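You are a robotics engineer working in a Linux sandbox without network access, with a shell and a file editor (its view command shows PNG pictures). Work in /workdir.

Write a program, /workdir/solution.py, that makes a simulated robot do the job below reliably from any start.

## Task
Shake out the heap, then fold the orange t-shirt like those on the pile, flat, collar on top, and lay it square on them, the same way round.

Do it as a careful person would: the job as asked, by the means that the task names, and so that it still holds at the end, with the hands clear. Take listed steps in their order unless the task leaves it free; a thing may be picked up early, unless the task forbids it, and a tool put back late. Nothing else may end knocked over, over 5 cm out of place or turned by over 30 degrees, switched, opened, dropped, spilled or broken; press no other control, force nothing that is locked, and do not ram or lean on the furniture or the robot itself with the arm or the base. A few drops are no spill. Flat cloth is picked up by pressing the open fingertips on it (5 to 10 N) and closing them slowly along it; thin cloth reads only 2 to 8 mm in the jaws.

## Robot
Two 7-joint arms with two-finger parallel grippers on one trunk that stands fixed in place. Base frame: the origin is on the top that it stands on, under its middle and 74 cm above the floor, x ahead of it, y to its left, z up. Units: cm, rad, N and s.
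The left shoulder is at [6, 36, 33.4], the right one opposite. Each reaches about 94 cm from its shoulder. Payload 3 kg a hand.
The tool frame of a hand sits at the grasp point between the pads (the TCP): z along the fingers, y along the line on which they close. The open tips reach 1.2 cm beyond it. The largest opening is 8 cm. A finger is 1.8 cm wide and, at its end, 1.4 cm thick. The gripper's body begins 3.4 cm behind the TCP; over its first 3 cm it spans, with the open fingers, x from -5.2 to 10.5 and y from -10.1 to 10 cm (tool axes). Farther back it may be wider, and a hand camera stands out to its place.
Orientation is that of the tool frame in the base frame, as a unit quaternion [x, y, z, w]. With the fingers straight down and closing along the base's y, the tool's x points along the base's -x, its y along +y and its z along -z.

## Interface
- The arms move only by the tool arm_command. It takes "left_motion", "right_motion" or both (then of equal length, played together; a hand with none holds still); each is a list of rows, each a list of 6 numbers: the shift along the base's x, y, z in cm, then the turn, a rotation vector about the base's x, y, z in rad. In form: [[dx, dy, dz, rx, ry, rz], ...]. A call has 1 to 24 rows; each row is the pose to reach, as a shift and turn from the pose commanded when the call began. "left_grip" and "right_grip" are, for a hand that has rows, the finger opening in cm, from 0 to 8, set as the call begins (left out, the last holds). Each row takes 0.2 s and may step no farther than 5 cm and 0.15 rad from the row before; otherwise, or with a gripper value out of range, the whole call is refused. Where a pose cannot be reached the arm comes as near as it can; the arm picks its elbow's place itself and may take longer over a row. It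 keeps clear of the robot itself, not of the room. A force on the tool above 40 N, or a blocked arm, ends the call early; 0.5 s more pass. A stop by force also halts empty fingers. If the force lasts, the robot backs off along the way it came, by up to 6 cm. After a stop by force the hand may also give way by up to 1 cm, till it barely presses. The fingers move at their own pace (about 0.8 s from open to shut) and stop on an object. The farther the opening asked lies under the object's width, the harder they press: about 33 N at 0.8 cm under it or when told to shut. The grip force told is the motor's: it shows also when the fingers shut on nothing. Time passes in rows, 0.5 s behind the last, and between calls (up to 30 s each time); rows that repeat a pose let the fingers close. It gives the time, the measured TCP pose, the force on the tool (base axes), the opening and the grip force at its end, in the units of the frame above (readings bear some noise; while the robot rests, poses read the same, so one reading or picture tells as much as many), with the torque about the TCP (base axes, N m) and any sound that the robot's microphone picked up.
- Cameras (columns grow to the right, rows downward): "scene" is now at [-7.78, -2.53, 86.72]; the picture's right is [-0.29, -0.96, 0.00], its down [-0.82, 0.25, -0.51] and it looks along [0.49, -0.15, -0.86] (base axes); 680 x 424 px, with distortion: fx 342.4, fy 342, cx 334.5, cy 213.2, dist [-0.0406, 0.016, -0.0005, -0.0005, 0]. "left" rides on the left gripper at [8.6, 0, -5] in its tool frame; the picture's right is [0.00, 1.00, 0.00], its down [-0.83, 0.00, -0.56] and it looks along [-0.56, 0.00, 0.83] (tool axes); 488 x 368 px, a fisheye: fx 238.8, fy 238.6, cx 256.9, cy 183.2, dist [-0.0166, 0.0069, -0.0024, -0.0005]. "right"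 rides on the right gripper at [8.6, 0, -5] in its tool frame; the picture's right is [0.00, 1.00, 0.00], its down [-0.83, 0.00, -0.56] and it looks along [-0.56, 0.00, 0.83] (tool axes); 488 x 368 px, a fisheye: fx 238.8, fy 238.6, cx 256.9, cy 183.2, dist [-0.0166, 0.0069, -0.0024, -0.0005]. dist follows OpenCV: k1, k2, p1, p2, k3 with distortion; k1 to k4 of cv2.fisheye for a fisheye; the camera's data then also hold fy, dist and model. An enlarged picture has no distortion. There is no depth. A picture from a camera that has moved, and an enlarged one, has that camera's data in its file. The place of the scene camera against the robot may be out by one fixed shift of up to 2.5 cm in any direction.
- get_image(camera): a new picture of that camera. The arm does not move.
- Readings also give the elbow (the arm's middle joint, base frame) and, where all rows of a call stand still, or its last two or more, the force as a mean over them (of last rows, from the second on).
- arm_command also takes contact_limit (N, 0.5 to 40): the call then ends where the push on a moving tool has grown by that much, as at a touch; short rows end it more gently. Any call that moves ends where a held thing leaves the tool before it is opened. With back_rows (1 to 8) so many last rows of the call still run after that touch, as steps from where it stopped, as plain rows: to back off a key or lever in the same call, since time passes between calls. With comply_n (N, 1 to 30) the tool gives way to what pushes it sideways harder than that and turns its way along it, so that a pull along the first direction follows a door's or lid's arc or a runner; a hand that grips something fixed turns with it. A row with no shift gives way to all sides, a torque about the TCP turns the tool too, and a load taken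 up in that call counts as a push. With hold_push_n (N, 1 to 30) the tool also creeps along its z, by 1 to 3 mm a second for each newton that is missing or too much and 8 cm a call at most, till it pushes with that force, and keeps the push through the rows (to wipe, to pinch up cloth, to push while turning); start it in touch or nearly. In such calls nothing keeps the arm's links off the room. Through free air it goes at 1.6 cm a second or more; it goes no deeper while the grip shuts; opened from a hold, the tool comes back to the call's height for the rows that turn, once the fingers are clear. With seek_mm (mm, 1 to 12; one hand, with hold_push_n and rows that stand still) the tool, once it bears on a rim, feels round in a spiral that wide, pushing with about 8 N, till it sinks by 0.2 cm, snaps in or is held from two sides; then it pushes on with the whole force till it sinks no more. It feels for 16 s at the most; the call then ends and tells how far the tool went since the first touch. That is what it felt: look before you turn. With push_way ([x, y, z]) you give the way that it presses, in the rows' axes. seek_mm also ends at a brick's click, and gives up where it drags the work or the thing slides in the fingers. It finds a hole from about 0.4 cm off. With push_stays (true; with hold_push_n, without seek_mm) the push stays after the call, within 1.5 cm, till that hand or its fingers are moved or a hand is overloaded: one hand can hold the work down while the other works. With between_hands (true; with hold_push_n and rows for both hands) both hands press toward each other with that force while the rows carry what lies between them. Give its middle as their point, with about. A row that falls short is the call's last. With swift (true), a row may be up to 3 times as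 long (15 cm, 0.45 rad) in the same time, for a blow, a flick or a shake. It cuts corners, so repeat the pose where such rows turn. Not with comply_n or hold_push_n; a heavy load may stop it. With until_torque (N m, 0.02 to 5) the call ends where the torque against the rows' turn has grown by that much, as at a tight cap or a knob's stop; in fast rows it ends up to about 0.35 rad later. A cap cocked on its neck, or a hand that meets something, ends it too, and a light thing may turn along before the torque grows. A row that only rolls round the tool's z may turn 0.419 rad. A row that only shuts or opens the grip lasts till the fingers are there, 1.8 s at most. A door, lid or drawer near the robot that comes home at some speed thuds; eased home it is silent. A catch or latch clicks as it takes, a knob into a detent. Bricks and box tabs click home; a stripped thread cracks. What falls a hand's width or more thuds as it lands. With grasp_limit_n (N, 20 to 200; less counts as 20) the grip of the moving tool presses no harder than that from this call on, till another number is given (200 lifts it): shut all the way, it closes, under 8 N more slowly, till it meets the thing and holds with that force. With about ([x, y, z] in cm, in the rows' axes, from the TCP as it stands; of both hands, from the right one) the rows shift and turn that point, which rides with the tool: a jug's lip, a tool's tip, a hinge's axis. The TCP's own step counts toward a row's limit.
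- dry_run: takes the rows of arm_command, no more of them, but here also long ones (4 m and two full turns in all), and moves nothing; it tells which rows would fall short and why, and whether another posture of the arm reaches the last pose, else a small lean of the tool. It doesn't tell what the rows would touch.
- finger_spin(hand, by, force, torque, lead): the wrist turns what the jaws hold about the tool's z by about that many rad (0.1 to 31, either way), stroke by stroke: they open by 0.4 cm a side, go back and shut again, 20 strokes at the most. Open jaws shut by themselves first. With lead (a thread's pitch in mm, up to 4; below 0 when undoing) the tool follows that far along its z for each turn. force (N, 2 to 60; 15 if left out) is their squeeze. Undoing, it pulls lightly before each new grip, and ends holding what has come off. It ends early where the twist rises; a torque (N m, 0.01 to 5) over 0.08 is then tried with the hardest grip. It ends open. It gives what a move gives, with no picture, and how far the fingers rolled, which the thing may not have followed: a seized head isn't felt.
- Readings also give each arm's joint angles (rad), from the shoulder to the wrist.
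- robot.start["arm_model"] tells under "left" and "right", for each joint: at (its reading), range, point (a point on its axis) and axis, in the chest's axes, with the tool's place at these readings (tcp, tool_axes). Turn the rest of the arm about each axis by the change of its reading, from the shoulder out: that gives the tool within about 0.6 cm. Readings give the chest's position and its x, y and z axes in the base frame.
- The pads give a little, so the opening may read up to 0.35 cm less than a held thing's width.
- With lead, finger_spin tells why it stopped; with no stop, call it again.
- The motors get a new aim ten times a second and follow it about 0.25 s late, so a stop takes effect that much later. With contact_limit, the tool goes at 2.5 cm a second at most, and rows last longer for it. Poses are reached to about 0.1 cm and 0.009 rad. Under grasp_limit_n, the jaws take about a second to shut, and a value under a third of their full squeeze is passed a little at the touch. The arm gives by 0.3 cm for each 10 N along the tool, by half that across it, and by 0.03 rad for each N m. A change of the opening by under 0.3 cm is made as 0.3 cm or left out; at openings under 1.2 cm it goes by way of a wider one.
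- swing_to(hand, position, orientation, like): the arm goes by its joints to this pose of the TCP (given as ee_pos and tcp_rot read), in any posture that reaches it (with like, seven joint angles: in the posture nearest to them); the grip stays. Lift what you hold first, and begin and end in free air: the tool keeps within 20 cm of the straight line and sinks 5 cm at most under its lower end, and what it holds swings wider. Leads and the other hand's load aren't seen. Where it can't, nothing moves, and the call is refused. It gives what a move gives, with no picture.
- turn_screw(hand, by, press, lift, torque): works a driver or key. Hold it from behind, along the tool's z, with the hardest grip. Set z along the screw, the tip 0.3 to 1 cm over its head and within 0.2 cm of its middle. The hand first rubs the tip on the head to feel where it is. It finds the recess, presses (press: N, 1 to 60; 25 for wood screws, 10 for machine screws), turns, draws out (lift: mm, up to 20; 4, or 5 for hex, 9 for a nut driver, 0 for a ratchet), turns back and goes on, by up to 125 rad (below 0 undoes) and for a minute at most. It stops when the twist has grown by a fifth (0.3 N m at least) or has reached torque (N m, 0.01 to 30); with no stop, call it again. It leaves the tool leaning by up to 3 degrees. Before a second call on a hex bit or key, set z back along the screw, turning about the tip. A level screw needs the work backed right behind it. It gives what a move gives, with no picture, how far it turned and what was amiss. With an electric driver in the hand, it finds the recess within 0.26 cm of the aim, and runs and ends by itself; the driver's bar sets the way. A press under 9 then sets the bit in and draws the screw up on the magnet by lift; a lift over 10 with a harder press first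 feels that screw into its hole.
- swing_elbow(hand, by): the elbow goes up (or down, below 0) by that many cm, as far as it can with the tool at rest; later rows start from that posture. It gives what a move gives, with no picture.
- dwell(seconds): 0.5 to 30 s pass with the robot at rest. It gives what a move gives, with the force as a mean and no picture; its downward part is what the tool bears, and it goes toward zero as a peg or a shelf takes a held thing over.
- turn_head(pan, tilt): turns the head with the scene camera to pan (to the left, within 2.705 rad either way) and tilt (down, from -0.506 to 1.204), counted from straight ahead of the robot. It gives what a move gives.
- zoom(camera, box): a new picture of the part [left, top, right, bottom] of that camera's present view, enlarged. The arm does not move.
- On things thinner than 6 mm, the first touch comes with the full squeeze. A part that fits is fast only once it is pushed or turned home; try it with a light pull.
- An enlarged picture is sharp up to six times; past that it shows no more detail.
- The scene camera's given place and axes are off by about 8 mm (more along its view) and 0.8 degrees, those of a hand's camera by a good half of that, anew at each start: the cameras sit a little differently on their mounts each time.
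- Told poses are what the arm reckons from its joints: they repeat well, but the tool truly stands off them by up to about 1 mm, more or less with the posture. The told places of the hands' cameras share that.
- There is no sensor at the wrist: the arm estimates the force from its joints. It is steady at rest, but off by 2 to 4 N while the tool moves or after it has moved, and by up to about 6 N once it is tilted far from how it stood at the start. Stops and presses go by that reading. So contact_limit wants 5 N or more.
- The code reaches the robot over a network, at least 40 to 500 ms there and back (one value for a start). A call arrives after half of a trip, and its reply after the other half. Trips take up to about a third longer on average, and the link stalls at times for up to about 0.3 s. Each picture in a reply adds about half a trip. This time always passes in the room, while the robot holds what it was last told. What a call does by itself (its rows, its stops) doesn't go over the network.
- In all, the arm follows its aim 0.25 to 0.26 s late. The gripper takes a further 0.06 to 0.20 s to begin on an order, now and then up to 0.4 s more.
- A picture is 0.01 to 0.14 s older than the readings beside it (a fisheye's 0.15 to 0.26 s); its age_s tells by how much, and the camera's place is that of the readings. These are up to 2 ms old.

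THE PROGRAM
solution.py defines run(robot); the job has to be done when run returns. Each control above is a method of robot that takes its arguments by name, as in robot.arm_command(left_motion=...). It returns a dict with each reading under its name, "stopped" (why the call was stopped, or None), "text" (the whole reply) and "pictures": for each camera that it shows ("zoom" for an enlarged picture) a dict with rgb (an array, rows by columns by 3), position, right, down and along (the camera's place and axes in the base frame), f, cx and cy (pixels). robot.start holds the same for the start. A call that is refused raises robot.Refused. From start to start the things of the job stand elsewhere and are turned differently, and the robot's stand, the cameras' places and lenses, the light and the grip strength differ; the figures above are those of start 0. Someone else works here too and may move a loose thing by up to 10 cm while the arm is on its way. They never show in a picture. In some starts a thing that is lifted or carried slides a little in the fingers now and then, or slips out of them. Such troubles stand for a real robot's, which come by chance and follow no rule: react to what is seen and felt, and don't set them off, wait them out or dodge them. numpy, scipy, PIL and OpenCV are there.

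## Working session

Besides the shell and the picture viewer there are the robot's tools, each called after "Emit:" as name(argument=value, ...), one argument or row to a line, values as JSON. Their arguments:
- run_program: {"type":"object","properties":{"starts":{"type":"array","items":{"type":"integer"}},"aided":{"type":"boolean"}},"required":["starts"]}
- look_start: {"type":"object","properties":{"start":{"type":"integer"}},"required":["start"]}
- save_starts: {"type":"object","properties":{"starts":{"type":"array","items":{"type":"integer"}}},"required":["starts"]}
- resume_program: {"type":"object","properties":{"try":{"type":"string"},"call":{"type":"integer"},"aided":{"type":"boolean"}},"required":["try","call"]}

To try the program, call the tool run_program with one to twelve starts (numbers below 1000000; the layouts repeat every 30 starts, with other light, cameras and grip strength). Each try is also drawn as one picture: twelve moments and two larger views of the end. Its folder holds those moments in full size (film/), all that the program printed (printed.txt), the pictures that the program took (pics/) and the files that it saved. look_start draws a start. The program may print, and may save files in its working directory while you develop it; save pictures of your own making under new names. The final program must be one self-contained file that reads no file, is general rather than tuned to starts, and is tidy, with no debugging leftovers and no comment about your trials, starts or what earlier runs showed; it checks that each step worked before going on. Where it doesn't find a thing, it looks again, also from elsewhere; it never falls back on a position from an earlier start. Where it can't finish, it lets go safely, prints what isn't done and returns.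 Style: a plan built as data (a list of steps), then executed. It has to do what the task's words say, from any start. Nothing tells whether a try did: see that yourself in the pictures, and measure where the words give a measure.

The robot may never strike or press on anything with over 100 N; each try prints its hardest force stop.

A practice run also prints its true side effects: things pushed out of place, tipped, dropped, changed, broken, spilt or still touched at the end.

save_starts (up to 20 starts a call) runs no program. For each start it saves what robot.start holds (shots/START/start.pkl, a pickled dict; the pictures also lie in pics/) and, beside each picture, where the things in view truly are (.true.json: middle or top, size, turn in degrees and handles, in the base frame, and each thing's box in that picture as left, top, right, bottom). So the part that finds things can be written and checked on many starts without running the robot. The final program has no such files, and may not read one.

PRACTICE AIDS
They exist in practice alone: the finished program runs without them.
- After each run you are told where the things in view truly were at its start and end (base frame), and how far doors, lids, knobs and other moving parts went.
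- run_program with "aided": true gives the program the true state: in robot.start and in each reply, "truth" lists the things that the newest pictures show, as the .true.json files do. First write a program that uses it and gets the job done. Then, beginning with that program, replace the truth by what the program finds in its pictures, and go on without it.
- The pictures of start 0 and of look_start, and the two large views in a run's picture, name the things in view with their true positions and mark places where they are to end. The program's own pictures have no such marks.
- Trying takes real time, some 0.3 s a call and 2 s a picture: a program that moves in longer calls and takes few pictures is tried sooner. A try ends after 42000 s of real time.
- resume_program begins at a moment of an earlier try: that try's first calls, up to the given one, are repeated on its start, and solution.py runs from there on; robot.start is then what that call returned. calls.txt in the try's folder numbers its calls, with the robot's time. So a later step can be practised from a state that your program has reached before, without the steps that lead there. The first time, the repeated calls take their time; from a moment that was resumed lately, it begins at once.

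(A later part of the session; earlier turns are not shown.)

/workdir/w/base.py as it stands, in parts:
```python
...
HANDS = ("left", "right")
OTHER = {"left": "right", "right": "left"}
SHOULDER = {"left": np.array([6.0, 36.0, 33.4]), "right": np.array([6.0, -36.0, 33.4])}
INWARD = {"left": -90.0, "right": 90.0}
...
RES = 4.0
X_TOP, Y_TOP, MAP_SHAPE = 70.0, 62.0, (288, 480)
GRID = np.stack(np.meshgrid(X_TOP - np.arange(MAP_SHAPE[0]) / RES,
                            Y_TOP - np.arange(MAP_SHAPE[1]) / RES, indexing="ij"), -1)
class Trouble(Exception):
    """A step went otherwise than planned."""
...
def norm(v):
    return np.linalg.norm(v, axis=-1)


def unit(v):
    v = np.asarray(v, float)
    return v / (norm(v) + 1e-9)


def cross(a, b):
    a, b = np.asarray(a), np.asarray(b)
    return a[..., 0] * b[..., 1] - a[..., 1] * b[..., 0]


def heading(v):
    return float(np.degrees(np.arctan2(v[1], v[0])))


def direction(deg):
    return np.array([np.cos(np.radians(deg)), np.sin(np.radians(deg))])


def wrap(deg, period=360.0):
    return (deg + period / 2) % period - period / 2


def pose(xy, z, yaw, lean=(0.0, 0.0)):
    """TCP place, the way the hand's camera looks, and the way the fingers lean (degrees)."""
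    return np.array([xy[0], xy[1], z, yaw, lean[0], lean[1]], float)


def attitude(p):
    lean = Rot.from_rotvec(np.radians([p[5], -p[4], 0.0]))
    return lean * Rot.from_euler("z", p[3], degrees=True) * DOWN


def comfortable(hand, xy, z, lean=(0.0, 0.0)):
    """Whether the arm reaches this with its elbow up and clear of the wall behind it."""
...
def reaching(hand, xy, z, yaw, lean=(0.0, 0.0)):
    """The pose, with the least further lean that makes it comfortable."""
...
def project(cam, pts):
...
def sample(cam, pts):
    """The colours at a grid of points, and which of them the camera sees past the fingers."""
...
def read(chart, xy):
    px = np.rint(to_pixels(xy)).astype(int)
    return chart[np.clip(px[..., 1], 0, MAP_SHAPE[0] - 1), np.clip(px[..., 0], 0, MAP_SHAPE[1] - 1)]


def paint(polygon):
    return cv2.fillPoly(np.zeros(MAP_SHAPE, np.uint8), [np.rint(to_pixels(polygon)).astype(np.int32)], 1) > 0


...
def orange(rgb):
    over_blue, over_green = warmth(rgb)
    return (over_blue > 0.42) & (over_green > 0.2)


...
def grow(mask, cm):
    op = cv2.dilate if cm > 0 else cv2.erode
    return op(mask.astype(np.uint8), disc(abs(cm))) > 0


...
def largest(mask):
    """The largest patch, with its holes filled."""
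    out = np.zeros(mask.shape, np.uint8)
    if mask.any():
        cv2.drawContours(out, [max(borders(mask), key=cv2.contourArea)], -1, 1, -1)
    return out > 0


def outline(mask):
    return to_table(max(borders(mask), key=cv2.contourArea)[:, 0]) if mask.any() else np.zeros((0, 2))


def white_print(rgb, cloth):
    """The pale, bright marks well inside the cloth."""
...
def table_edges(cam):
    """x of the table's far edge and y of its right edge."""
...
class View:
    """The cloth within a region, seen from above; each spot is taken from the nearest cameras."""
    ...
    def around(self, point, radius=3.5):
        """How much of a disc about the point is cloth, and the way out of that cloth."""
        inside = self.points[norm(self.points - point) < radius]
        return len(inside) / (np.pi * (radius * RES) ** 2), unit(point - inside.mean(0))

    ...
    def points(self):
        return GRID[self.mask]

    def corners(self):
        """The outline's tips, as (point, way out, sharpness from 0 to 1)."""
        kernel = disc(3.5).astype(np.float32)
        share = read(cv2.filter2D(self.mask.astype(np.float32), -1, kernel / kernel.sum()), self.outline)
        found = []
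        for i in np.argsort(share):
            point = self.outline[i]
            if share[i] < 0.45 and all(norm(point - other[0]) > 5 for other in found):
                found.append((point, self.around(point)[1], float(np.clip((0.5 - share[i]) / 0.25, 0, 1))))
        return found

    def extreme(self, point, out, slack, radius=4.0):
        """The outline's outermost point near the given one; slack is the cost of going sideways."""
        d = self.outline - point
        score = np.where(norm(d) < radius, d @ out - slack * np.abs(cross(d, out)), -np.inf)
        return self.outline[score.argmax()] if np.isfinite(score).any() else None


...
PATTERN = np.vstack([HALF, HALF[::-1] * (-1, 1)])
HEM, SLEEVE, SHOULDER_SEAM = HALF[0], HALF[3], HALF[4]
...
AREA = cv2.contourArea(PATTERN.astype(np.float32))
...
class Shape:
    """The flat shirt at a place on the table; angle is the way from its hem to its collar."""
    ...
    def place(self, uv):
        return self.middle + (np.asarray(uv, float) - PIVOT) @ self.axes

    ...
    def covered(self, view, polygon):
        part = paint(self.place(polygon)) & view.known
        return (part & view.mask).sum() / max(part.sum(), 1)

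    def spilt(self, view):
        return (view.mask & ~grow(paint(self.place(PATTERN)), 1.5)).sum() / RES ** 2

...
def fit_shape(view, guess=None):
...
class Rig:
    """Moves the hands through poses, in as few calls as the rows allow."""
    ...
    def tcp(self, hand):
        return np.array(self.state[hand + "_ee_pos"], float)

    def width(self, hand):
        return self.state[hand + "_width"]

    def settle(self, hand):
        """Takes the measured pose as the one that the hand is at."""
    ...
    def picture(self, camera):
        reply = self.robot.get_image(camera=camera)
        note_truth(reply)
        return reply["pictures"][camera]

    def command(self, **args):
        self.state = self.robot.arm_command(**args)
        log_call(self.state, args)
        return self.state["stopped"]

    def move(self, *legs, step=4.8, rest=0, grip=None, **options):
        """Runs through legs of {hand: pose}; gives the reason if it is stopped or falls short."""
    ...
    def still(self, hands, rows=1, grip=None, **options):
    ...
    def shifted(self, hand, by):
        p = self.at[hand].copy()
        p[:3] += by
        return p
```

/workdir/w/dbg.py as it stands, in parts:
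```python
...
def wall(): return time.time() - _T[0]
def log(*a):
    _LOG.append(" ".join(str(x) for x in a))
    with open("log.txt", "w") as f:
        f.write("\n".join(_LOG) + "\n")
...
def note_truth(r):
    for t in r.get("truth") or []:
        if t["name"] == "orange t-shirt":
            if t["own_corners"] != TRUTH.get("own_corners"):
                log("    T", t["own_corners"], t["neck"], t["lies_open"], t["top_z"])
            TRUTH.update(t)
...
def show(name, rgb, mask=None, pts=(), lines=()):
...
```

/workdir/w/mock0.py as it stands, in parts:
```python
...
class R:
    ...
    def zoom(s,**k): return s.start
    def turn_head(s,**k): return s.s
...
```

View /workdir/w/m.png

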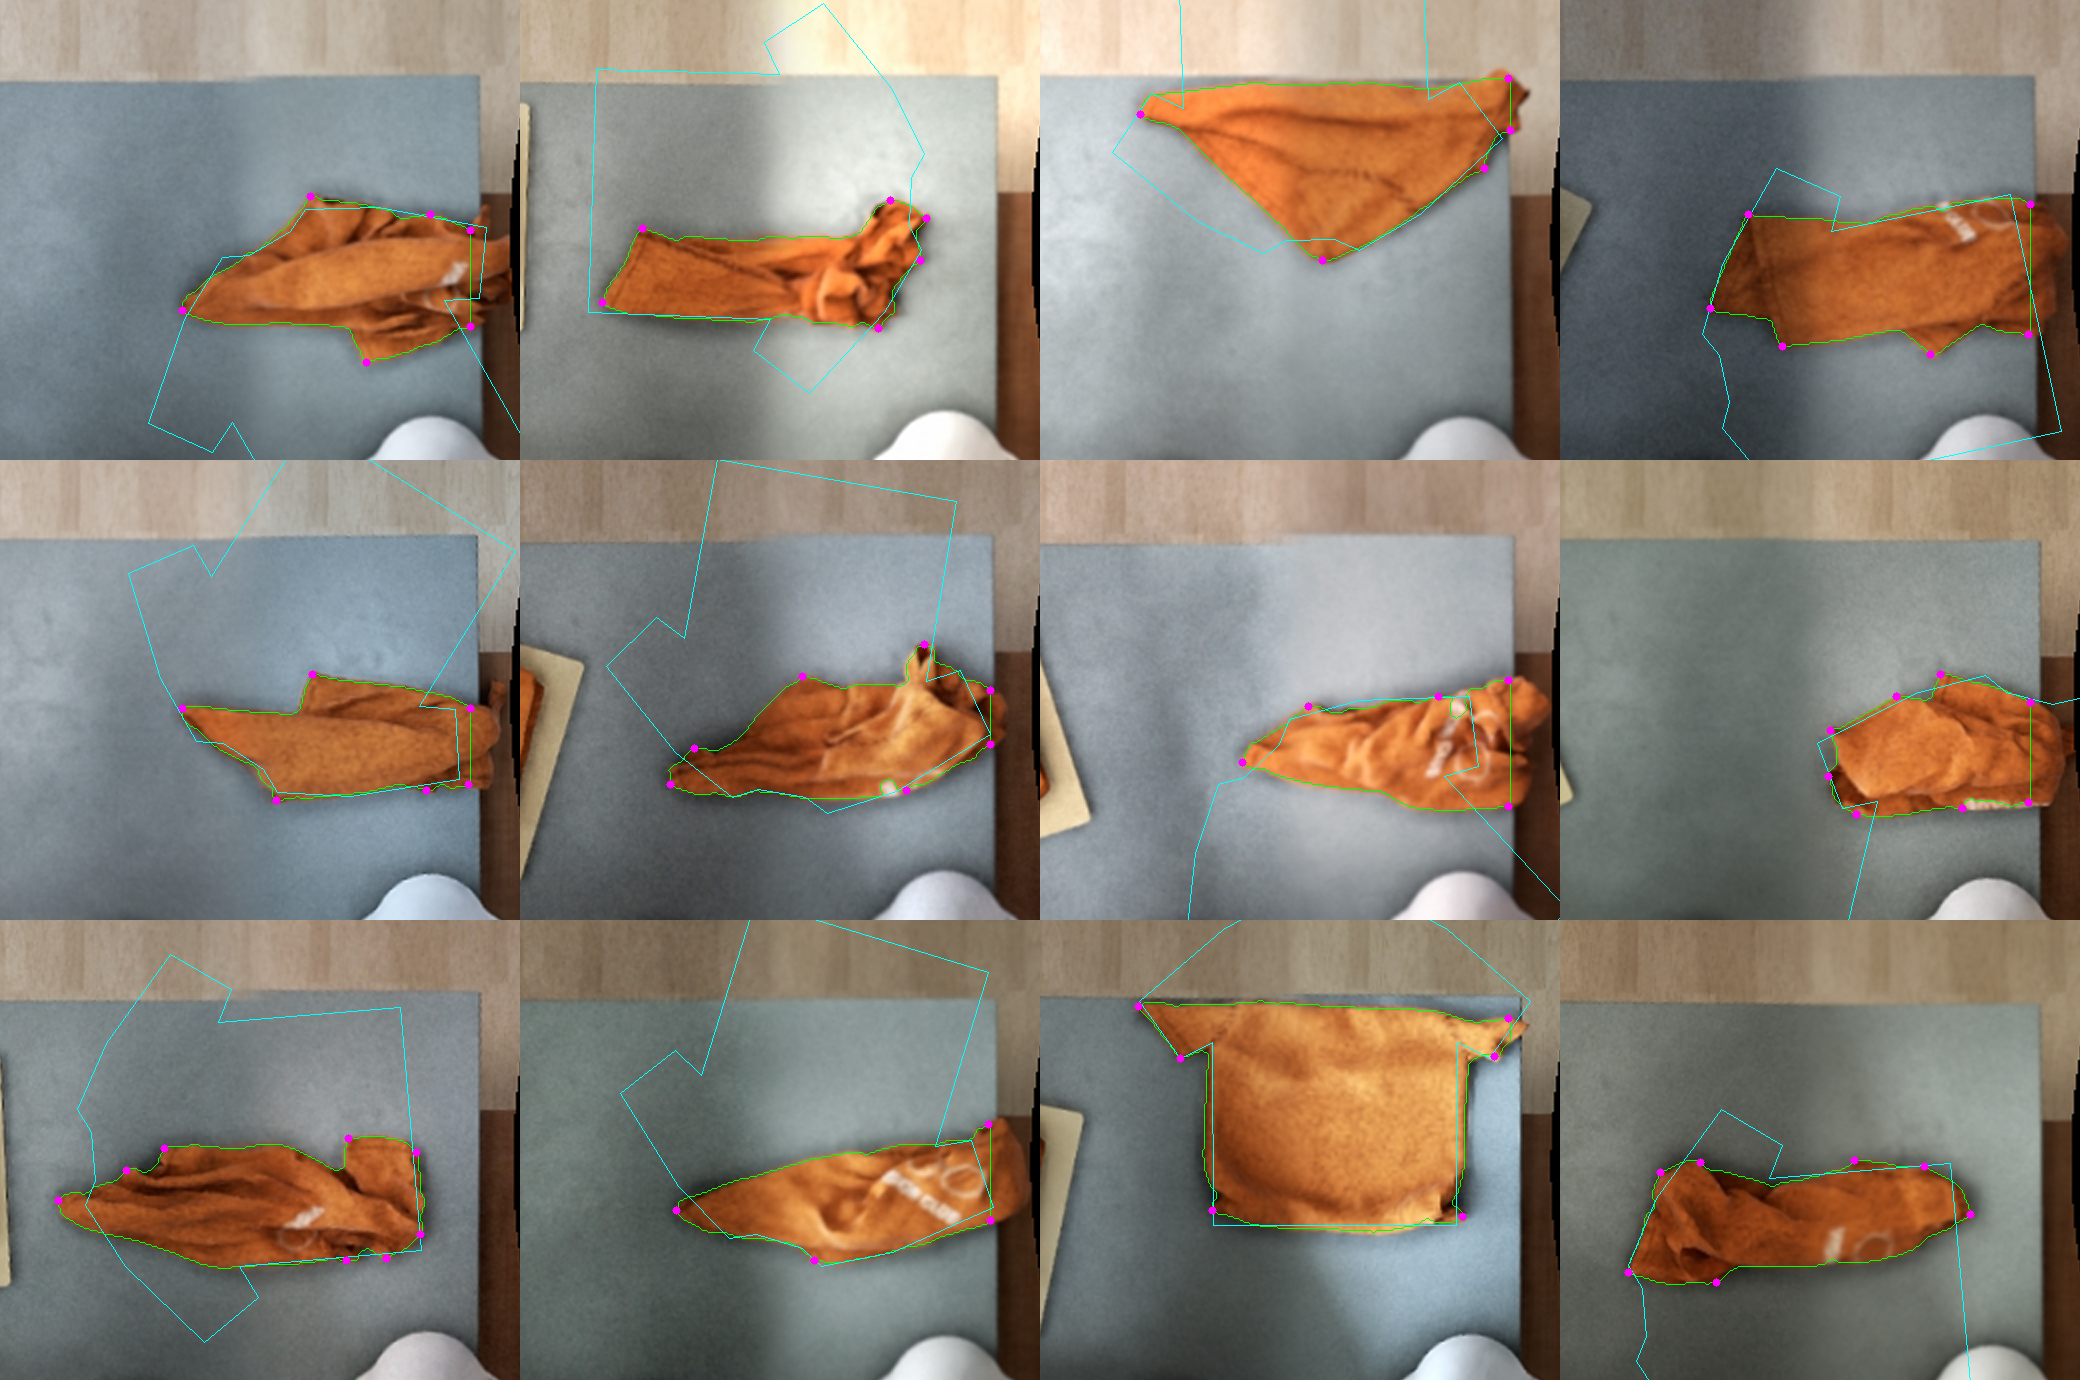

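```bash
cd /workdir/w; python3 - <<'E'
s=open('base.py').read()
s=s.replace('''        share = read(cv2.filter2D(self.mask.astype(np.float32), -1, kernel / kernel.sum()), self.outline)
''','''        maybe = self.mask | (~self.known & grow(self.mask, 2.0))
        share = read(cv2.filter2D(maybe.astype(np.float32), -1, kernel / kernel.sum()), self.outline)
''')
s=s.replace('''    def command(self, **args):''','''    def closeup(self, scene, pts):
        """An enlarged picture, by the scene camera, of the space about these points."""
        uv = project(scene, pts).reshape(-1, 2)
        size = np.array(scene["rgb"].shape[1::-1])
        box = np.r_[np.clip(uv.min(0), 0, size - 40), np.clip(uv.max(0), 40, size)]
        reply = self.robot.zoom(camera="scene", box=[int(v) for v in box])
        note_truth(reply)
        return reply["pictures"]["zoom"]

    def command(self, **args):''')
open('base.py','w').write(s)
E
cat > job.py <<'E'
# ---------------------------------------------------------------- grips

class Grip:
    """A pinch that lies `depth` inside the outline's point `tip`; `out` is the way out of the cloth."""

    def __init__(self, tip, out, depth=2.0, slack=0.3, opening=4.0):
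        self.tip, self.out, self.depth, self.slack, self.opening = tip, unit(out), depth, slack, opening
        self.yaw = 0.0

    @property
    def xy(self):
        return self.tip - self.depth * self.out


def pinch_lean(hand, xy, yaw):
    """The lean, about the line on which the fingers close, with which the hand can pinch there."""
    for a in sorted(range(-26, 20, 2), key=abs):
        if comfortable(hand, xy, 1.5, a * direction(yaw)):
            return a * direction(yaw)
    return None


def arms_apart(left, right):
    """How far the two arms keep from each other, seen from above, with their hands at these places."""
    t = np.linspace(0, 1, 25)[:, None]
    a = SHOULDER["left"][:2] * (1 - t) + left * t
    b = SHOULDER["right"][:2] * (1 - t) + right * t
    return norm(a[:, None] - b).min()


def as_pair(left, right, along=None):
    """The two grips with their pads along the held edge, or None if the arms can't take them so."""
    angle = -90 + wrap(heading(right.xy - left.xy) + 90)
    if abs(angle + 90) > 105 or arms_apart(left.xy, right.xy) < 13:
        return None
    yaw = angle if along is None else angle + wrap(along - angle, 180)
    pair = {}
    for hand, grip, turn in (("left", left, 0), ("right", right, 180)):
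        pair[hand] = Grip(grip.tip, grip.out, grip.depth, grip.slack, grip.opening)
        pair[hand].yaw = yaw + turn
        if pinch_lean(hand, grip.xy, yaw + turn) is None:
            return None
    return pair


class Pile:
    """The top of the pile: middle, height, size, and the way from its collar to its fold."""

    def __init__(self, cams):
        region = (GRID[..., 1] > 8) & (GRID[..., 0] > 12) & (GRID[..., 0] < 56)
        patch = grow(View(cams[:1], region, 4.0).mask, -2.5)
        if patch.sum() < 60 * RES ** 2:
            raise Trouble("the pile is not in sight")
        heights = np.arange(1.0, 16.0, 0.25)
        spots = GRID[patch][None]

        def detail(cam, z):
            blue = sample(cam, np.dstack([spots, np.full(spots.shape[:2], z)]))[0][0, :, 2].astype(float)
            return (blue - blue.mean()) / (blue.std() + 1e-9)

        self.z = heights[np.argmax([(detail(cams[0], z) * detail(cams[1], z)).mean() for z in heights])]
        self.view = view = View(cams, region, self.z - 0.5)
        corners = cv2.boxPoints(cv2.minAreaRect(view.outline.astype(np.float32))).astype(float)
        self.middle = corners.mean(0)
        short, long = sorted((corners[1] - corners[0], corners[2] - corners[1]), key=norm)
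        self.width, self.length, self.way = norm(short), norm(long), unit(long)
        marks = GRID[white_print(view.rgb, view.mask)]
        toward_fold = marks.mean(0) - self.middle if len(marks) else np.array([1.0, 0.0])
        if self.way @ toward_fold < 0:
            self.way = -self.way
        self.corners = corners
        log("pile", self.middle.round(1), self.z, "%.1f x %.1f way %.0f print %.1f" % (self.width, self.length, heading(self.way), self.way @ toward_fold))
        show("pile", view.rgb, view.mask, [], [corners])


# ---------------------------------------------------------------- the job

SURVEY = {"left": pose((35, 2), 42, -90), "right": pose((36, -30), 42, 90)}
ASIDE = {"left": pose((42, 30), 30, -90), "right": pose((42, -55), 30, 90)}
HALF_WIDTH = 8.8


class Job:
    def __init__(self, robot):
        self.robot, self.rig = robot, Rig(robot)
        self.holding = set()
        self.laid = None
        self.face_down = None
        self.held_line = None
        self.stalls = 0
        self.best = 0
        code = int(abs(robot.start["left_ee_pos"][0]) * 100)
        self.bite = (1.3, 2.4)[code % 2]
        self.hem_fold = (8.3, 7.2)[code // 2 % 2]
        log("variant", self.bite, self.hem_fold)

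    # ---- small moves

    def go(self, *legs, **options):
        stopped = self.rig.move(*legs, **options)
        self.check_hold()
        if stopped:
            raise Trouble(stopped)

    def check_hold(self):
        lost = {h for h in self.holding if self.rig.width(h) < 0.08}
        self.holding -= lost
        if lost:
            raise Trouble("the cloth slipped from the fingers")

    def let_go(self, hands, sweep=(0.0, 0.0), opening=4.0):
        """Opens the fingers, then draws them off along `sweep` and up."""
        rig = self.rig
        self.holding -= set(hands)
        rig.still(hands, 1, grip=opening)
        swept = {h: rig.at[h] + np.r_[sweep, 0.3, 0, 0, 0] for h in hands}
        return [swept, {h: reaching(h, p[:2], p[2] + 9, p[3]) for h, p in swept.items()}]

    def recover(self):
        """Puts down over the table whatever is still held, and frees the hands."""
        rig = self.rig
        if self.holding:
            hand = sorted(self.holding)[0]
            other = OTHER[hand]
            if other in self.holding:
                self.holding.discard(other)
            rig.move({hand: reaching(hand, rig.at[hand][:2], 48, rig.at[hand][3]),
                      other: reaching(other, rig.at[other][:2], 40, rig.at[other][3])}, grip={other: 5})
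            rig.move({hand: reaching(hand, (42, -24 if hand == "left" else -2), 48, INWARD[hand]), other: ASIDE[other]},
                     {hand: reaching(hand, (38, -2 if hand == "left" else -24), 6, INWARD[hand])})
            self.holding.clear()
        rig.still(HANDS, 1, grip=5)
        rig.move({h: reaching(h, rig.at[h][:2], max(rig.at[h][2], 16), rig.at[h][3]) for h in HANDS})
        self.laid = self.held_line = None

    def to_survey(self, *before):
        rig = self.rig
        stopped = rig.move(*before, SURVEY)
        for h in HANDS:
            if h in self.posture and (stopped or abs(rig.state[h + "_joint angles"][2] - self.posture[h][2]) > 0.6):
                log("SWING", h)
                try:
                    rig.state = self.robot.swing_to(hand=h, position=SURVEY[h][:3].tolist(), like=self.posture[h],
                                                    orientation=attitude(SURVEY[h]).as_quat().tolist())
                except self.robot.Refused as why:
                    log(why)
                rig.at[h] = SURVEY[h].copy()
                rig.settle(h)

    def survey(self, *before):
        self.to_survey(*before)
        self.view = View([self.rig.picture(h) for h in HANDS], self.region)
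        if self.view.area < 60:
            raise Trouble("the shirt is not in sight")
        return self.view

    def pinch(self, grips, others=None, thick=0.0):
        """Looks closely at each grip's place, presses the open fingers on it and shuts them."""
        rig = self.rig
        todo = dict(grips)
        for attempt in range(3):
            lean = {h: pinch_lean(h, g.xy, g.yaw) for h, g in todo.items()}
            if any(v is None for v in lean.values()):
                raise Trouble("a grip is out of reach")
            hover = {h: reaching(h, g.xy, 14, g.yaw, lean[h]) for h, g in todo.items()}
            self.go({**(others or {}), **hover}, grip={h: g.opening for h, g in todo.items()})
            others = None
            for h, g in todo.items():
                close = View([rig.picture(h)], self.region, 0.4 + thick)
                tip = close.extreme(g.tip, g.out, g.slack, 3.5)
                show("close", close.rgb, close.mask, [g.tip] + ([] if tip is None else [tip]))
                if tip is None:
                    raise Trouble("the cloth is no longer where it was")
                g.tip = tip
                while g.xy[0] > self.far - 2.2 or g.xy[1] < self.side + 2.2:
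                    g.depth += 0.25
                    if g.depth > 8:
                        raise Trouble("a grip lies off the table")
                closing = direction(g.yaw + 90)
                if abs(closing @ g.out) > 0.5:
                    lean[h] = lean[h] - 2.5 * np.sign(closing @ g.out) * closing
            self.go(*({h: pose(g.xy, z + thick, g.yaw, lean[h]) for h, g in todo.items()} for z in (5, 2.6, 1.8)))
            rig.still(todo, 3 + int(2 * thick), hold_push_n=7)
            rig.still(todo, 1, grip=0, hold_push_n=7)
            self.holding |= {h for h in todo if rig.width(h) > 0.1}
            log("PINCH", attempt, {h: (g.xy.round(1).tolist(), g.depth, rig.width(h)) for h, g in todo.items()})
            todo = {h: g for h, g in todo.items() if h not in self.holding}
            if not todo:
                return
            for g in todo.values():
                g.depth += 1.0
                g.opening = max(g.opening, 5.0)
        raise Trouble("the fingers did not catch the cloth")

    # ---- finding things

    def find_pile(self, *before):
        cams = []
        for x in (37, 48):
            self.go(*before, {"left": pose((x, 25), 40, -90, (0, 20))})
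            cams.append(self.rig.picture("left"))
            before = ()
        self.pile = Pile(cams)

    def look_around(self):
        self.posture = {}
        self.to_survey()
        self.posture = {h: list(self.rig.state[h + "_joint angles"]) for h in HANDS}
        self.robot.turn_head(pan=-0.1, tilt=0.85)
        self.scene = self.rig.picture("scene")
        self.far, self.side = table_edges(self.rig.picture("right"))
        self.find_pile()
        self.left_end = float(np.clip(self.pile.corners[:, 1].min() - 7, 8, 14))
        table = (GRID[..., 0] < self.far + 0.3) & (GRID[..., 0] > 10) & (GRID[..., 1] > self.side + 0.3)
        self.region = table & (GRID[..., 1] < 24) & ~grow(paint(self.pile.corners), 3.0)
        log("table %.1f %.1f left_end %.1f" % (self.far, self.side, self.left_end))

    # ---- shaking out

    def single_grip(self, view, hands, score):
        """The best of the outline's tips that one of these hands can pinch, the pads along the tip."""
        tips = view.corners() + [(p, view.around(p)[1], 0.0) for p in view.outline[::12]]
        for point, out, sharp in sorted(tips, key=lambda tip: -score(*tip)):
            grip = Grip(point, out, 1.9)
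            for hand in hands:
                grip.yaw = INWARD[hand] + wrap(heading(out) - INWARD[hand], 180)
                on_table = point[0] < self.far - 1 and point[1] > self.side + 1
                if on_table and pinch_lean(hand, grip.xy, grip.yaw) is not None:
                    return hand, grip
        raise Trouble("no tip of the cloth is in reach")

    def hang_and_trail(self, hand, shake):
        """Hangs the shirt from one hand and trails its lowest tip on the table for the other hand."""
        rig, other = self.rig, OTHER[hand]
        way = np.array([0.0, 1.0 if hand == "left" else -1.0])
        start = np.array([43.0, -29.0 if hand == "left" else 10.0])

        def along(cm, z):
            return reaching(hand, start + cm * way, z, INWARD[hand])

        self.holding.discard(other)
        self.go({hand: rig.shifted(hand, (0, 0, 10)), other: rig.shifted(other, np.r_[-8 * way, 5])},
                {hand: along(0, 56), other: ASIDE[other]}, grip={other: 4})
        if shake:
            self.go(*({hand: along(0, z)} for z in (42, 56, 42, 56)), step=14.5, swift=True)
        self.go({hand: along(0, 49)}, {hand: along(27, 37)},
                {hand: along(49, 17), other: pose(start + 2 * way, 26, INWARD[other])})
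        view = View([rig.picture(other)], self.region)
        if view.area < 20:
            raise Trouble("the trailing end is not in sight")
        _, grip = self.single_grip(view, [other], lambda p, out, sharp: -p @ way + 5 * sharp)
        show("trail", view.rgb, view.mask, [grip.xy])
        self.pinch({other: grip})
        return norm(rig.tcp(hand) - rig.tcp(other))

    def shake_out(self, view=None, hangs=2):
        view = view or self.survey()
        hand, grip = self.single_grip(view, ("right", "left"), lambda p, out, sharp: norm(p - view.centre) + 5 * sharp)
        show("heap", view.rgb, view.mask, [grip.xy])
        self.pinch({hand: grip}, {OTHER[hand]: ASIDE[OTHER[hand]]})
        for k in range(hangs):
            self.hang_and_trail(hand, shake=k == 0)
            hand = OTHER[hand]
        self.lift(turned=False)
        self.lay_flat()

    # ---- holding with both hands

    def between(self, middle, z, angle=-90.0, span=None):
        half = direction(angle) * (span or self.span) / 2
        return {"left": reaching("left", middle - half, z, angle + self.twist["left"]),
                "right": reaching("right", middle + half, z, angle + self.twist["right"])}

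    def lift(self, turned=True):
        """Raises the shirt between the hands till it hangs free, and draws its upper edge taut."""
        rig = self.rig
        left, right = rig.tcp("left"), rig.tcp("right")
        angle = -90 + wrap(heading(right - left) + 90)
        self.span = norm(right - left)
        self.twist = {h: rig.at[h][3] - angle if turned else INWARD[h] + 90 for h in HANDS}
        start, middle = (left + right)[:2] / 2, np.array([44.0, -13.0])
        legs = [self.between(start + (middle - start) * t, 14 + 32 * t, angle + (-90 - angle) * t,
                             None if t else norm((right - left)[:2])) for t in (0, 0.33, 0.67, 1)]
        self.go(*legs)
        rig.move(self.between(middle, 46, span=min(self.span + 24, 62)), step=1.0, contact_limit=6)
        self.check_hold()
        self.span = norm(rig.tcp("right") - rig.tcp("left")) - 1.2
        self.middle = middle
        log("TAUT %.1f" % self.span)

    def print_area(self, pts):
        rgb, seen = sample(self.rig.closeup(self.scene, pts[::20, ::20]), pts)
        cloth = largest(grow(grow(orange(rgb) & seen, 0.75), -0.75))
        show("face", rgb, cloth)
        return white_print(rgb, cloth).sum() / RES ** 2

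    def hanging_print(self):
        z, y = np.meshgrid(np.arange(48, 2, -1 / RES), np.arange(32, -32, -1 / RES), indexing="ij")
        return self.print_area(np.dstack([np.full(z.shape, self.middle[0]), self.middle[1] + y, z]))

    def over_the_edge(self, ends):
        """The legs that lower the shirt beyond the table's far edge, ready to be drawn in to `ends`."""
        middle = (ends["left"] + ends["right"]) / 2
        angle = -90 + wrap(heading(ends["right"] - ends["left"]) + 90)
        beyond = np.array([self.far + 5 + abs(ends["right"][0] - ends["left"][0]) / 2, middle[1]])
        return [self.between(np.array([self.far + 7, middle[1]]), 38), self.between(beyond, 7, angle)], angle

    def lay_flat(self):
        """Flaps the hanging shirt, then draws it over the far edge onto the table."""
        self.hanging_print()
        self.go(*(self.between(self.middle + (dx, 0), 46) for dx in (0, 9, -5, 9, -5, 9, 0)), step=14.5, swift=True)
        self.hanging_print()
        y = max(-14 - self.span / 2, self.side + 4)
        right = np.array([6 + np.sqrt(max(24.5 ** 2 - (y + 36) ** 2, 14 ** 2)), y])
        ends = {"right": right, "left": right - self.span * direction(-79)}
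        legs, angle = self.over_the_edge(ends)
        middle = (ends["left"] + ends["right"]) / 2
        self.go(*legs, self.between(middle + (9, 0), 5, angle), self.between(middle, 10, angle), self.between(middle, 2.8, angle))
        self.held_line, self.laid = (ends["left"], ends["right"]), None
        self.survey(*self.let_go(HANDS))

    # ---- folding

    def fold_over(self, flaps, inward, tilt, lands):
        """The legs that turn flaps over; each is {hand: (place of the fold, cloth from there to the fingers)}."""
        legs = []
        for turn in (45, 90, 130, 180):
            leg = {}
            for h, (fold, rope) in flaps.items():
                reach = -rope * np.cos(np.radians(turn)) - (1.1 if turn == 180 else 0.8 if turn > 90 else 0)
                z = max(lands[h] * min(turn / 90, 1), 1.4 + 0.85 * rope * np.sin(np.radians(turn)))
                leg[h] = reaching(h, fold + reach * inward, z, self.rig.at[h][3], -inward * tilt * turn / 180)
            legs.append(leg)
        return legs

    def lay_by_side(self, hem_hand, reach):
        """Draws the shirt, held by a hem corner and a sleeve, onto the table and folds that side over."""
        sleeve_hand = OTHER[hem_hand]
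        hanging = self.hanging_print()
        if hem_hand == "right":
            shape, near = Shape((self.far - 21.7, self.left_end - 19.8), 103.0), -1
        else:
            shape, near = Shape((self.far - 23.3, self.left_end - 21.0), -90.0), 1
        across = reach[sleeve_hand] - reach[hem_hand]
        v = {hem_hand: 1.8, sleeve_hand: 1.8 + np.sqrt(max(self.span ** 2 - across ** 2, 100.0))}
        ends = {h: shape.place((near * reach[h], v[h])) for h in HANDS}
        inward = -near * shape.axes[0]
        legs, angle = self.over_the_edge(ends)
        legs.append(self.between((ends["left"] + ends["right"]) / 2 + 14 * inward, 5, angle))
        height = {hem_hand: 4.5, sleeve_hand: 15.0}
        gain = {hem_hand: 0.8, sleeve_hand: 6.5}
        legs.append({h: reaching(h, ends[h] + gain[h] * inward, height[h], angle + self.twist[h]) for h in HANDS})
        self.go(*legs)
        laid = self.print_area(np.dstack([GRID, np.full(MAP_SHAPE, 1.0)])[50:210, 170:430])
        self.face_down = hanging > laid
        log("FACE hanging %.1f laid %.1f" % (hanging, laid))
        line = {hem_hand: self.hem_fold, sleeve_hand: HALF_WIDTH}
        flaps = {h: (shape.place((near * line[h], v[h])), reach[h] - line[h]) for h in HANDS}
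        self.go(*self.fold_over(flaps, inward, 20, {hem_hand: 2.9, sleeve_hand: 3.2})[1:], step=3.0)
        self.laid, self.near, self.held_line = shape, near, None
        self.survey(*self.let_go(HANDS, 3.5 * inward))

    def side_grips(self, view, shape, side):
        """The grips at the hem corner and the sleeve of one side, where these lie open."""
        mirror = np.array([side, 1.0])
        grips = []
        for spot, out, depth, radius in ((HEM, (1, -1), None, 6.0), (SLEEVE, (1, 0.1), self.bite + 1.2, 6.0)):
            out = unit(out * mirror) @ shape.axes
            tip = view.extreme(shape.place(spot * mirror), out, 0.3, radius)
            if tip is None:
                return None
            if depth is None:
                step = np.array([self.bite * side, -1.7]) @ shape.axes
                grips.append(Grip(tip, step, norm(step)))
            else:
                grips.append(Grip(tip, out, depth))
        return grips

    def plan_by_shape(self, view, shape):
        """The best pair of grips on a shirt that lies mostly open, and the hand that takes the hem."""
        neck = shape.covered(view, [(-9, 32), (9, 32), (9, 39), (-9, 39)])
        face_down = self.face_down if self.laid else white_print(view.rgb, view.mask).sum() < 4 * RES ** 2
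        options = []
        sides = {side: self.side_grips(view, shape, side) for side in (1, -1)}
        for side, grips in sides.items():
            if not grips or (self.laid and side == self.near):
                continue
            flaw = norm(grips[0].tip - shape.place(HEM * (side, 1))) + norm(grips[1].tip - shape.place(SLEEVE * (side, 1)))
            for hem_hand, order in (("left", grips), ("right", grips[::-1])):
                pair = as_pair(*order, along=shape.angle)
                if pair:
                    keeps_face = cross(pair["right"].xy - pair["left"].xy, shape.middle - pair["left"].xy) > 0
                    options.append((10 + 8 * (keeps_face == face_down) - flaw, pair, hem_hand))
        hems = [view.extreme(shape.place(HEM * (s, 1)), unit((s, -1)) @ shape.axes, 0.3, 5.0) for s in (1, -1)]
        if all(tip is not None for tip in hems):
            grips = [Grip(tip, unit((s, -1)) @ shape.axes, 2.6) for tip, s in zip(hems, (1, -1))]
            for order in (grips, grips[::-1]):
                pair = as_pair(*order)
                if pair:
                    options.append((0, pair, None))
        log("options", [(round(float(o[0]), 1), o[2]) for o in options], "neck %.2f face_down %s" % (neck, face_down))
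        return max(options, key=lambda o: o[0])[1:] if options else (None, None)

    def plan_by_tips(self, view):
        """Two neighbouring tips of the outline, one of them far from the edge that was held last."""
        tips = [tip for tip in view.corners() if tip[0][0] < self.far + 0.5]
        options = []
        for a in tips:
            for b in tips:
                span = norm(a[0] - b[0])
                pair = as_pair(Grip(a[0], a[1], 2.2), Grip(b[0], b[1], 2.2)) if 18 < span < 44 else None
                if pair:
                    beside = cross(unit(b[0] - a[0]), view.points[::16] - a[0])
                    cut_off = min((beside > 1).mean(), (beside < -1).mean())
                    fresh = 0.0
                    if self.held_line:
                        way = unit(self.held_line[1] - self.held_line[0])
                        fresh = max(abs(cross(way, tip[0] - self.held_line[0])) for tip in (a, b))
                    options.append((a[2] + b[2] - 4 * cut_off + fresh / 10 - abs(span - 29) / 15, pair))
        return max(options, key=lambda o: o[0])[1] if options else None

    def side_is_folded(self, view, shape):
        if not (self.laid and self.face_down):
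            return False
        near = self.near
        band = shape.covered(view, [(-6.5, 1), (6.5, 1), (6.5, 38), (-6.5, 38)])
        own = shape.own(view.points) * (near, 1)
        edge = [own[abs(own[:, 1] - v) < 2, 0].max(initial=0) for v in (3, 10, 18, 26, 34)]
        log("folded? band %.2f edge" % band, np.round(edge, 1))
        return band > 0.93 and max(edge[1:]) < 13 and bool(self.side_grips(view, shape, -near))

    def spread(self):
        for _ in range(9):
            try:
                view = self.view or self.survey()
                shape = fit_shape(view, self.laid)
                share, matched = view.area / AREA, shape.matched(view)
                log("ROUND t=%.0f area %.2f matched %.0f spilt %.0f" % (self.rig.state["t"], share, matched, shape.spilt(view)))
                show("survey", view.rgb, view.mask, [c[0] for c in view.corners()], [shape.place(PATTERN)])
                if self.side_is_folded(view, shape):
                    self.shape = shape
                    return
                if wall() > LIMIT:
                    break
                self.view = None
                self.stalls = 0 if share > self.best + 0.06 or share > 0.62 else self.stalls + 1
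                self.best = share
                pair = hem_hand = None
                if share > 0.5 and matched > 58 and self.stalls < 2:
                    pair, hem_hand = self.plan_by_shape(view, shape)
                if not pair and share > 0.28 and self.stalls < 2:
                    pair = self.plan_by_tips(view)
                if not pair:
                    self.stalls = self.best = 0
                    self.shake_out(view, 1)
                    continue
                show("pair", view.rgb, view.mask, [g.xy for g in pair.values()])
                self.pinch(pair)
                self.lift()
                if hem_hand and 22 < self.span < 35:
                    reach = {h: abs(shape.own(g.xy)[0]) - g.opening / 2 for h, g in pair.items()}
                    reach = {h: np.clip(u, 10, 12.5) if h == hem_hand else np.clip(u, 15, 21) for h, u in reach.items()}
                    self.lay_by_side(hem_hand, reach)
                else:
                    self.lay_flat()
            except Trouble as trouble:
                log("TROUBLE", trouble)
                self.recover()
                self.view = None
        raise Trouble("the shirt would not lie open")

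    def fold_far_side(self):
        view, shape, far = self.view, self.shape, -self.near
        hem, sleeve = self.side_grips(view, shape, far)
        hem_hand = "left" if hem.tip[1] > sleeve.tip[1] else "right"
        pair = as_pair(*((hem, sleeve) if hem_hand == "left" else (sleeve, hem)), along=shape.angle)
        if not pair:
            raise Trouble("the far side is out of reach")
        own = shape.own(view.points) * (self.near, 1)
        near_edge = np.median([own[abs(own[:, 1] - v) < 2, 0].max() for v in (12, 20, 28, 34)])
        self.pinch(pair)
        inward, flaps = -far * shape.axes[0], {}
        for h, g in pair.items():
            line = (self.hem_fold if h == hem_hand else HALF_WIDTH) - 0.5 * np.clip(near_edge - HALF_WIDTH, -2, 2)
            rope = abs(shape.own(g.xy)[0]) - g.opening / 2 - line
            flaps[h] = (g.xy + rope * inward, rope)
        log("FAR near_edge %.1f" % near_edge, flaps)
        self.go(*self.fold_over(flaps, inward, 12, {hem_hand: 3.0, OTHER[hem_hand]: 4.2}), step=3.0)
        self.survey(*self.let_go(HANDS, 3.5 * inward))
        self.measure("strip", shape.axes[1])

    def measure(self, name, way):
        """The folded shirt as a box whose second axis points nearest to `way`."""
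        view = self.view
        angle = cv2.minAreaRect(view.outline.astype(np.float32))[2]
        box = Shape((0, 0), heading(way) + wrap(angle - heading(way), 90))
        own = box.own(view.points)
        low, high = np.percentile(own, [0.3, 99.7], axis=0)
        self.box, self.size = Shape(box.place((low + high) / 2), box.angle), high - low
        log("MEASURE", name, self.box.middle.round(1), "%.0f" % box.angle, self.size.round(1), "fill %.2f" % (view.area / self.size.prod()))
        show(name, view.rgb, view.mask, [], [box.place([low, (low[0], high[1]), high, (high[0], low[1])])])
        self.rig.closeup(self.scene, np.dstack([GRID, np.zeros(MAP_SHAPE)])[50:210:20, 170:430:20])

    def fold_in_half(self):
        box, (width, length) = self.box, self.size
        up = box.axes[1]
        outward = box.axes[0] * np.sign(box.axes[0][0])
        hem = box.middle - up * length / 2
        pair = {}
        for hand, side, yaw in (("left", 1, -180), ("right", -1, 0)):
            pair[hand] = Grip(hem + side * 6.7 * outward, -up, self.bite, slack=3.0)
            pair[hand].yaw = yaw + heading(outward)
        self.pinch(pair, thick=0.4)
        flaps = {}
        for h, g in pair.items():
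            bite = g.depth + g.opening / 2
            rope = (length - 3.0) / 2 + 0.55 - bite
            flaps[h] = (g.xy + rope * up, rope)
        self.go(*self.fold_over(flaps, up, 20, {h: 5.0 for h in HANDS}), step=3.5)
        self.survey(*self.let_go(HANDS, 3.5 * up))
        self.measure("packet", up)

    def lay_on_pile(self):
        rig, box, length = self.rig, self.box, self.size[1]
        self.find_pile({"right": ASIDE["right"]})
        pile, up = self.pile, box.axes[1]
        grip = Grip(box.middle - up * length / 2, -up, self.bite + 0.3, slack=3.0, opening=5.0)
        turn = wrap(heading(pile.way) - box.angle)
        yaw = heading(pile.way) - 90
        grip.yaw = yaw - turn
        self.pinch({"left": grip}, thick=1.0)
        rope = length - grip.depth - grip.opening / 2

        def over(s, z, lean):
            xy = pile.middle + s * pile.way
            return {"left": reaching("left", (max(xy[0], 19.0), xy[1]), pile.z + z, yaw, -lean * pile.way)}

        end = rope - pile.length / 2
        self.go({"left": pose(grip.xy + 4 * up, 10, grip.yaw)}, {"left": pose(grip.xy + 8 * up, rope + 12, grip.yaw)},
                over(-9, rope + 5, 30), step=3.5)
        rig.picture("scene")
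        self.go(over(-9, rope + 1.5, 35), over(-2, rope - 5, 35), over(end - 1, 5.5, 30), over(end, 3.4, 25), step=2.5)
        legs = self.let_go(["left"], 3.0 * pile.way, 5.0)
        self.find_pile(*legs)
        self.go({"left": pose((45, 8), 40, -90)})
        rig.closeup(self.scene, np.array([[*(pile.middle + d), 4] for d in ((22, 22), (-22, -22), (22, -22), (-22, 22))]))


LIMIT = 4500


def run(robot):
    job = Job(robot)
    try:
        job.look_around()
        job.view = None
        try:
            job.shake_out()
        except Trouble as trouble:
            log("TROUBLE", trouble)
            job.recover()
            job.view = None
        for step in (job.spread, job.fold_far_side, job.fold_in_half, job.lay_on_pile):
            log("STEP", step.__name__)
            step()
    except Trouble as trouble:
        log("END", trouble)
        print(trouble)
    except Exception:
        log(traceback.format_exc())
        print(traceback.format_exc()[-200:])
    print("wall %.0f" % wall())
E
cat dbg.py base.py job.py > ../solution.py; python3 -c "import ast;ast.parse(open('../solution.py').read())"
```

```text
(no output)
```

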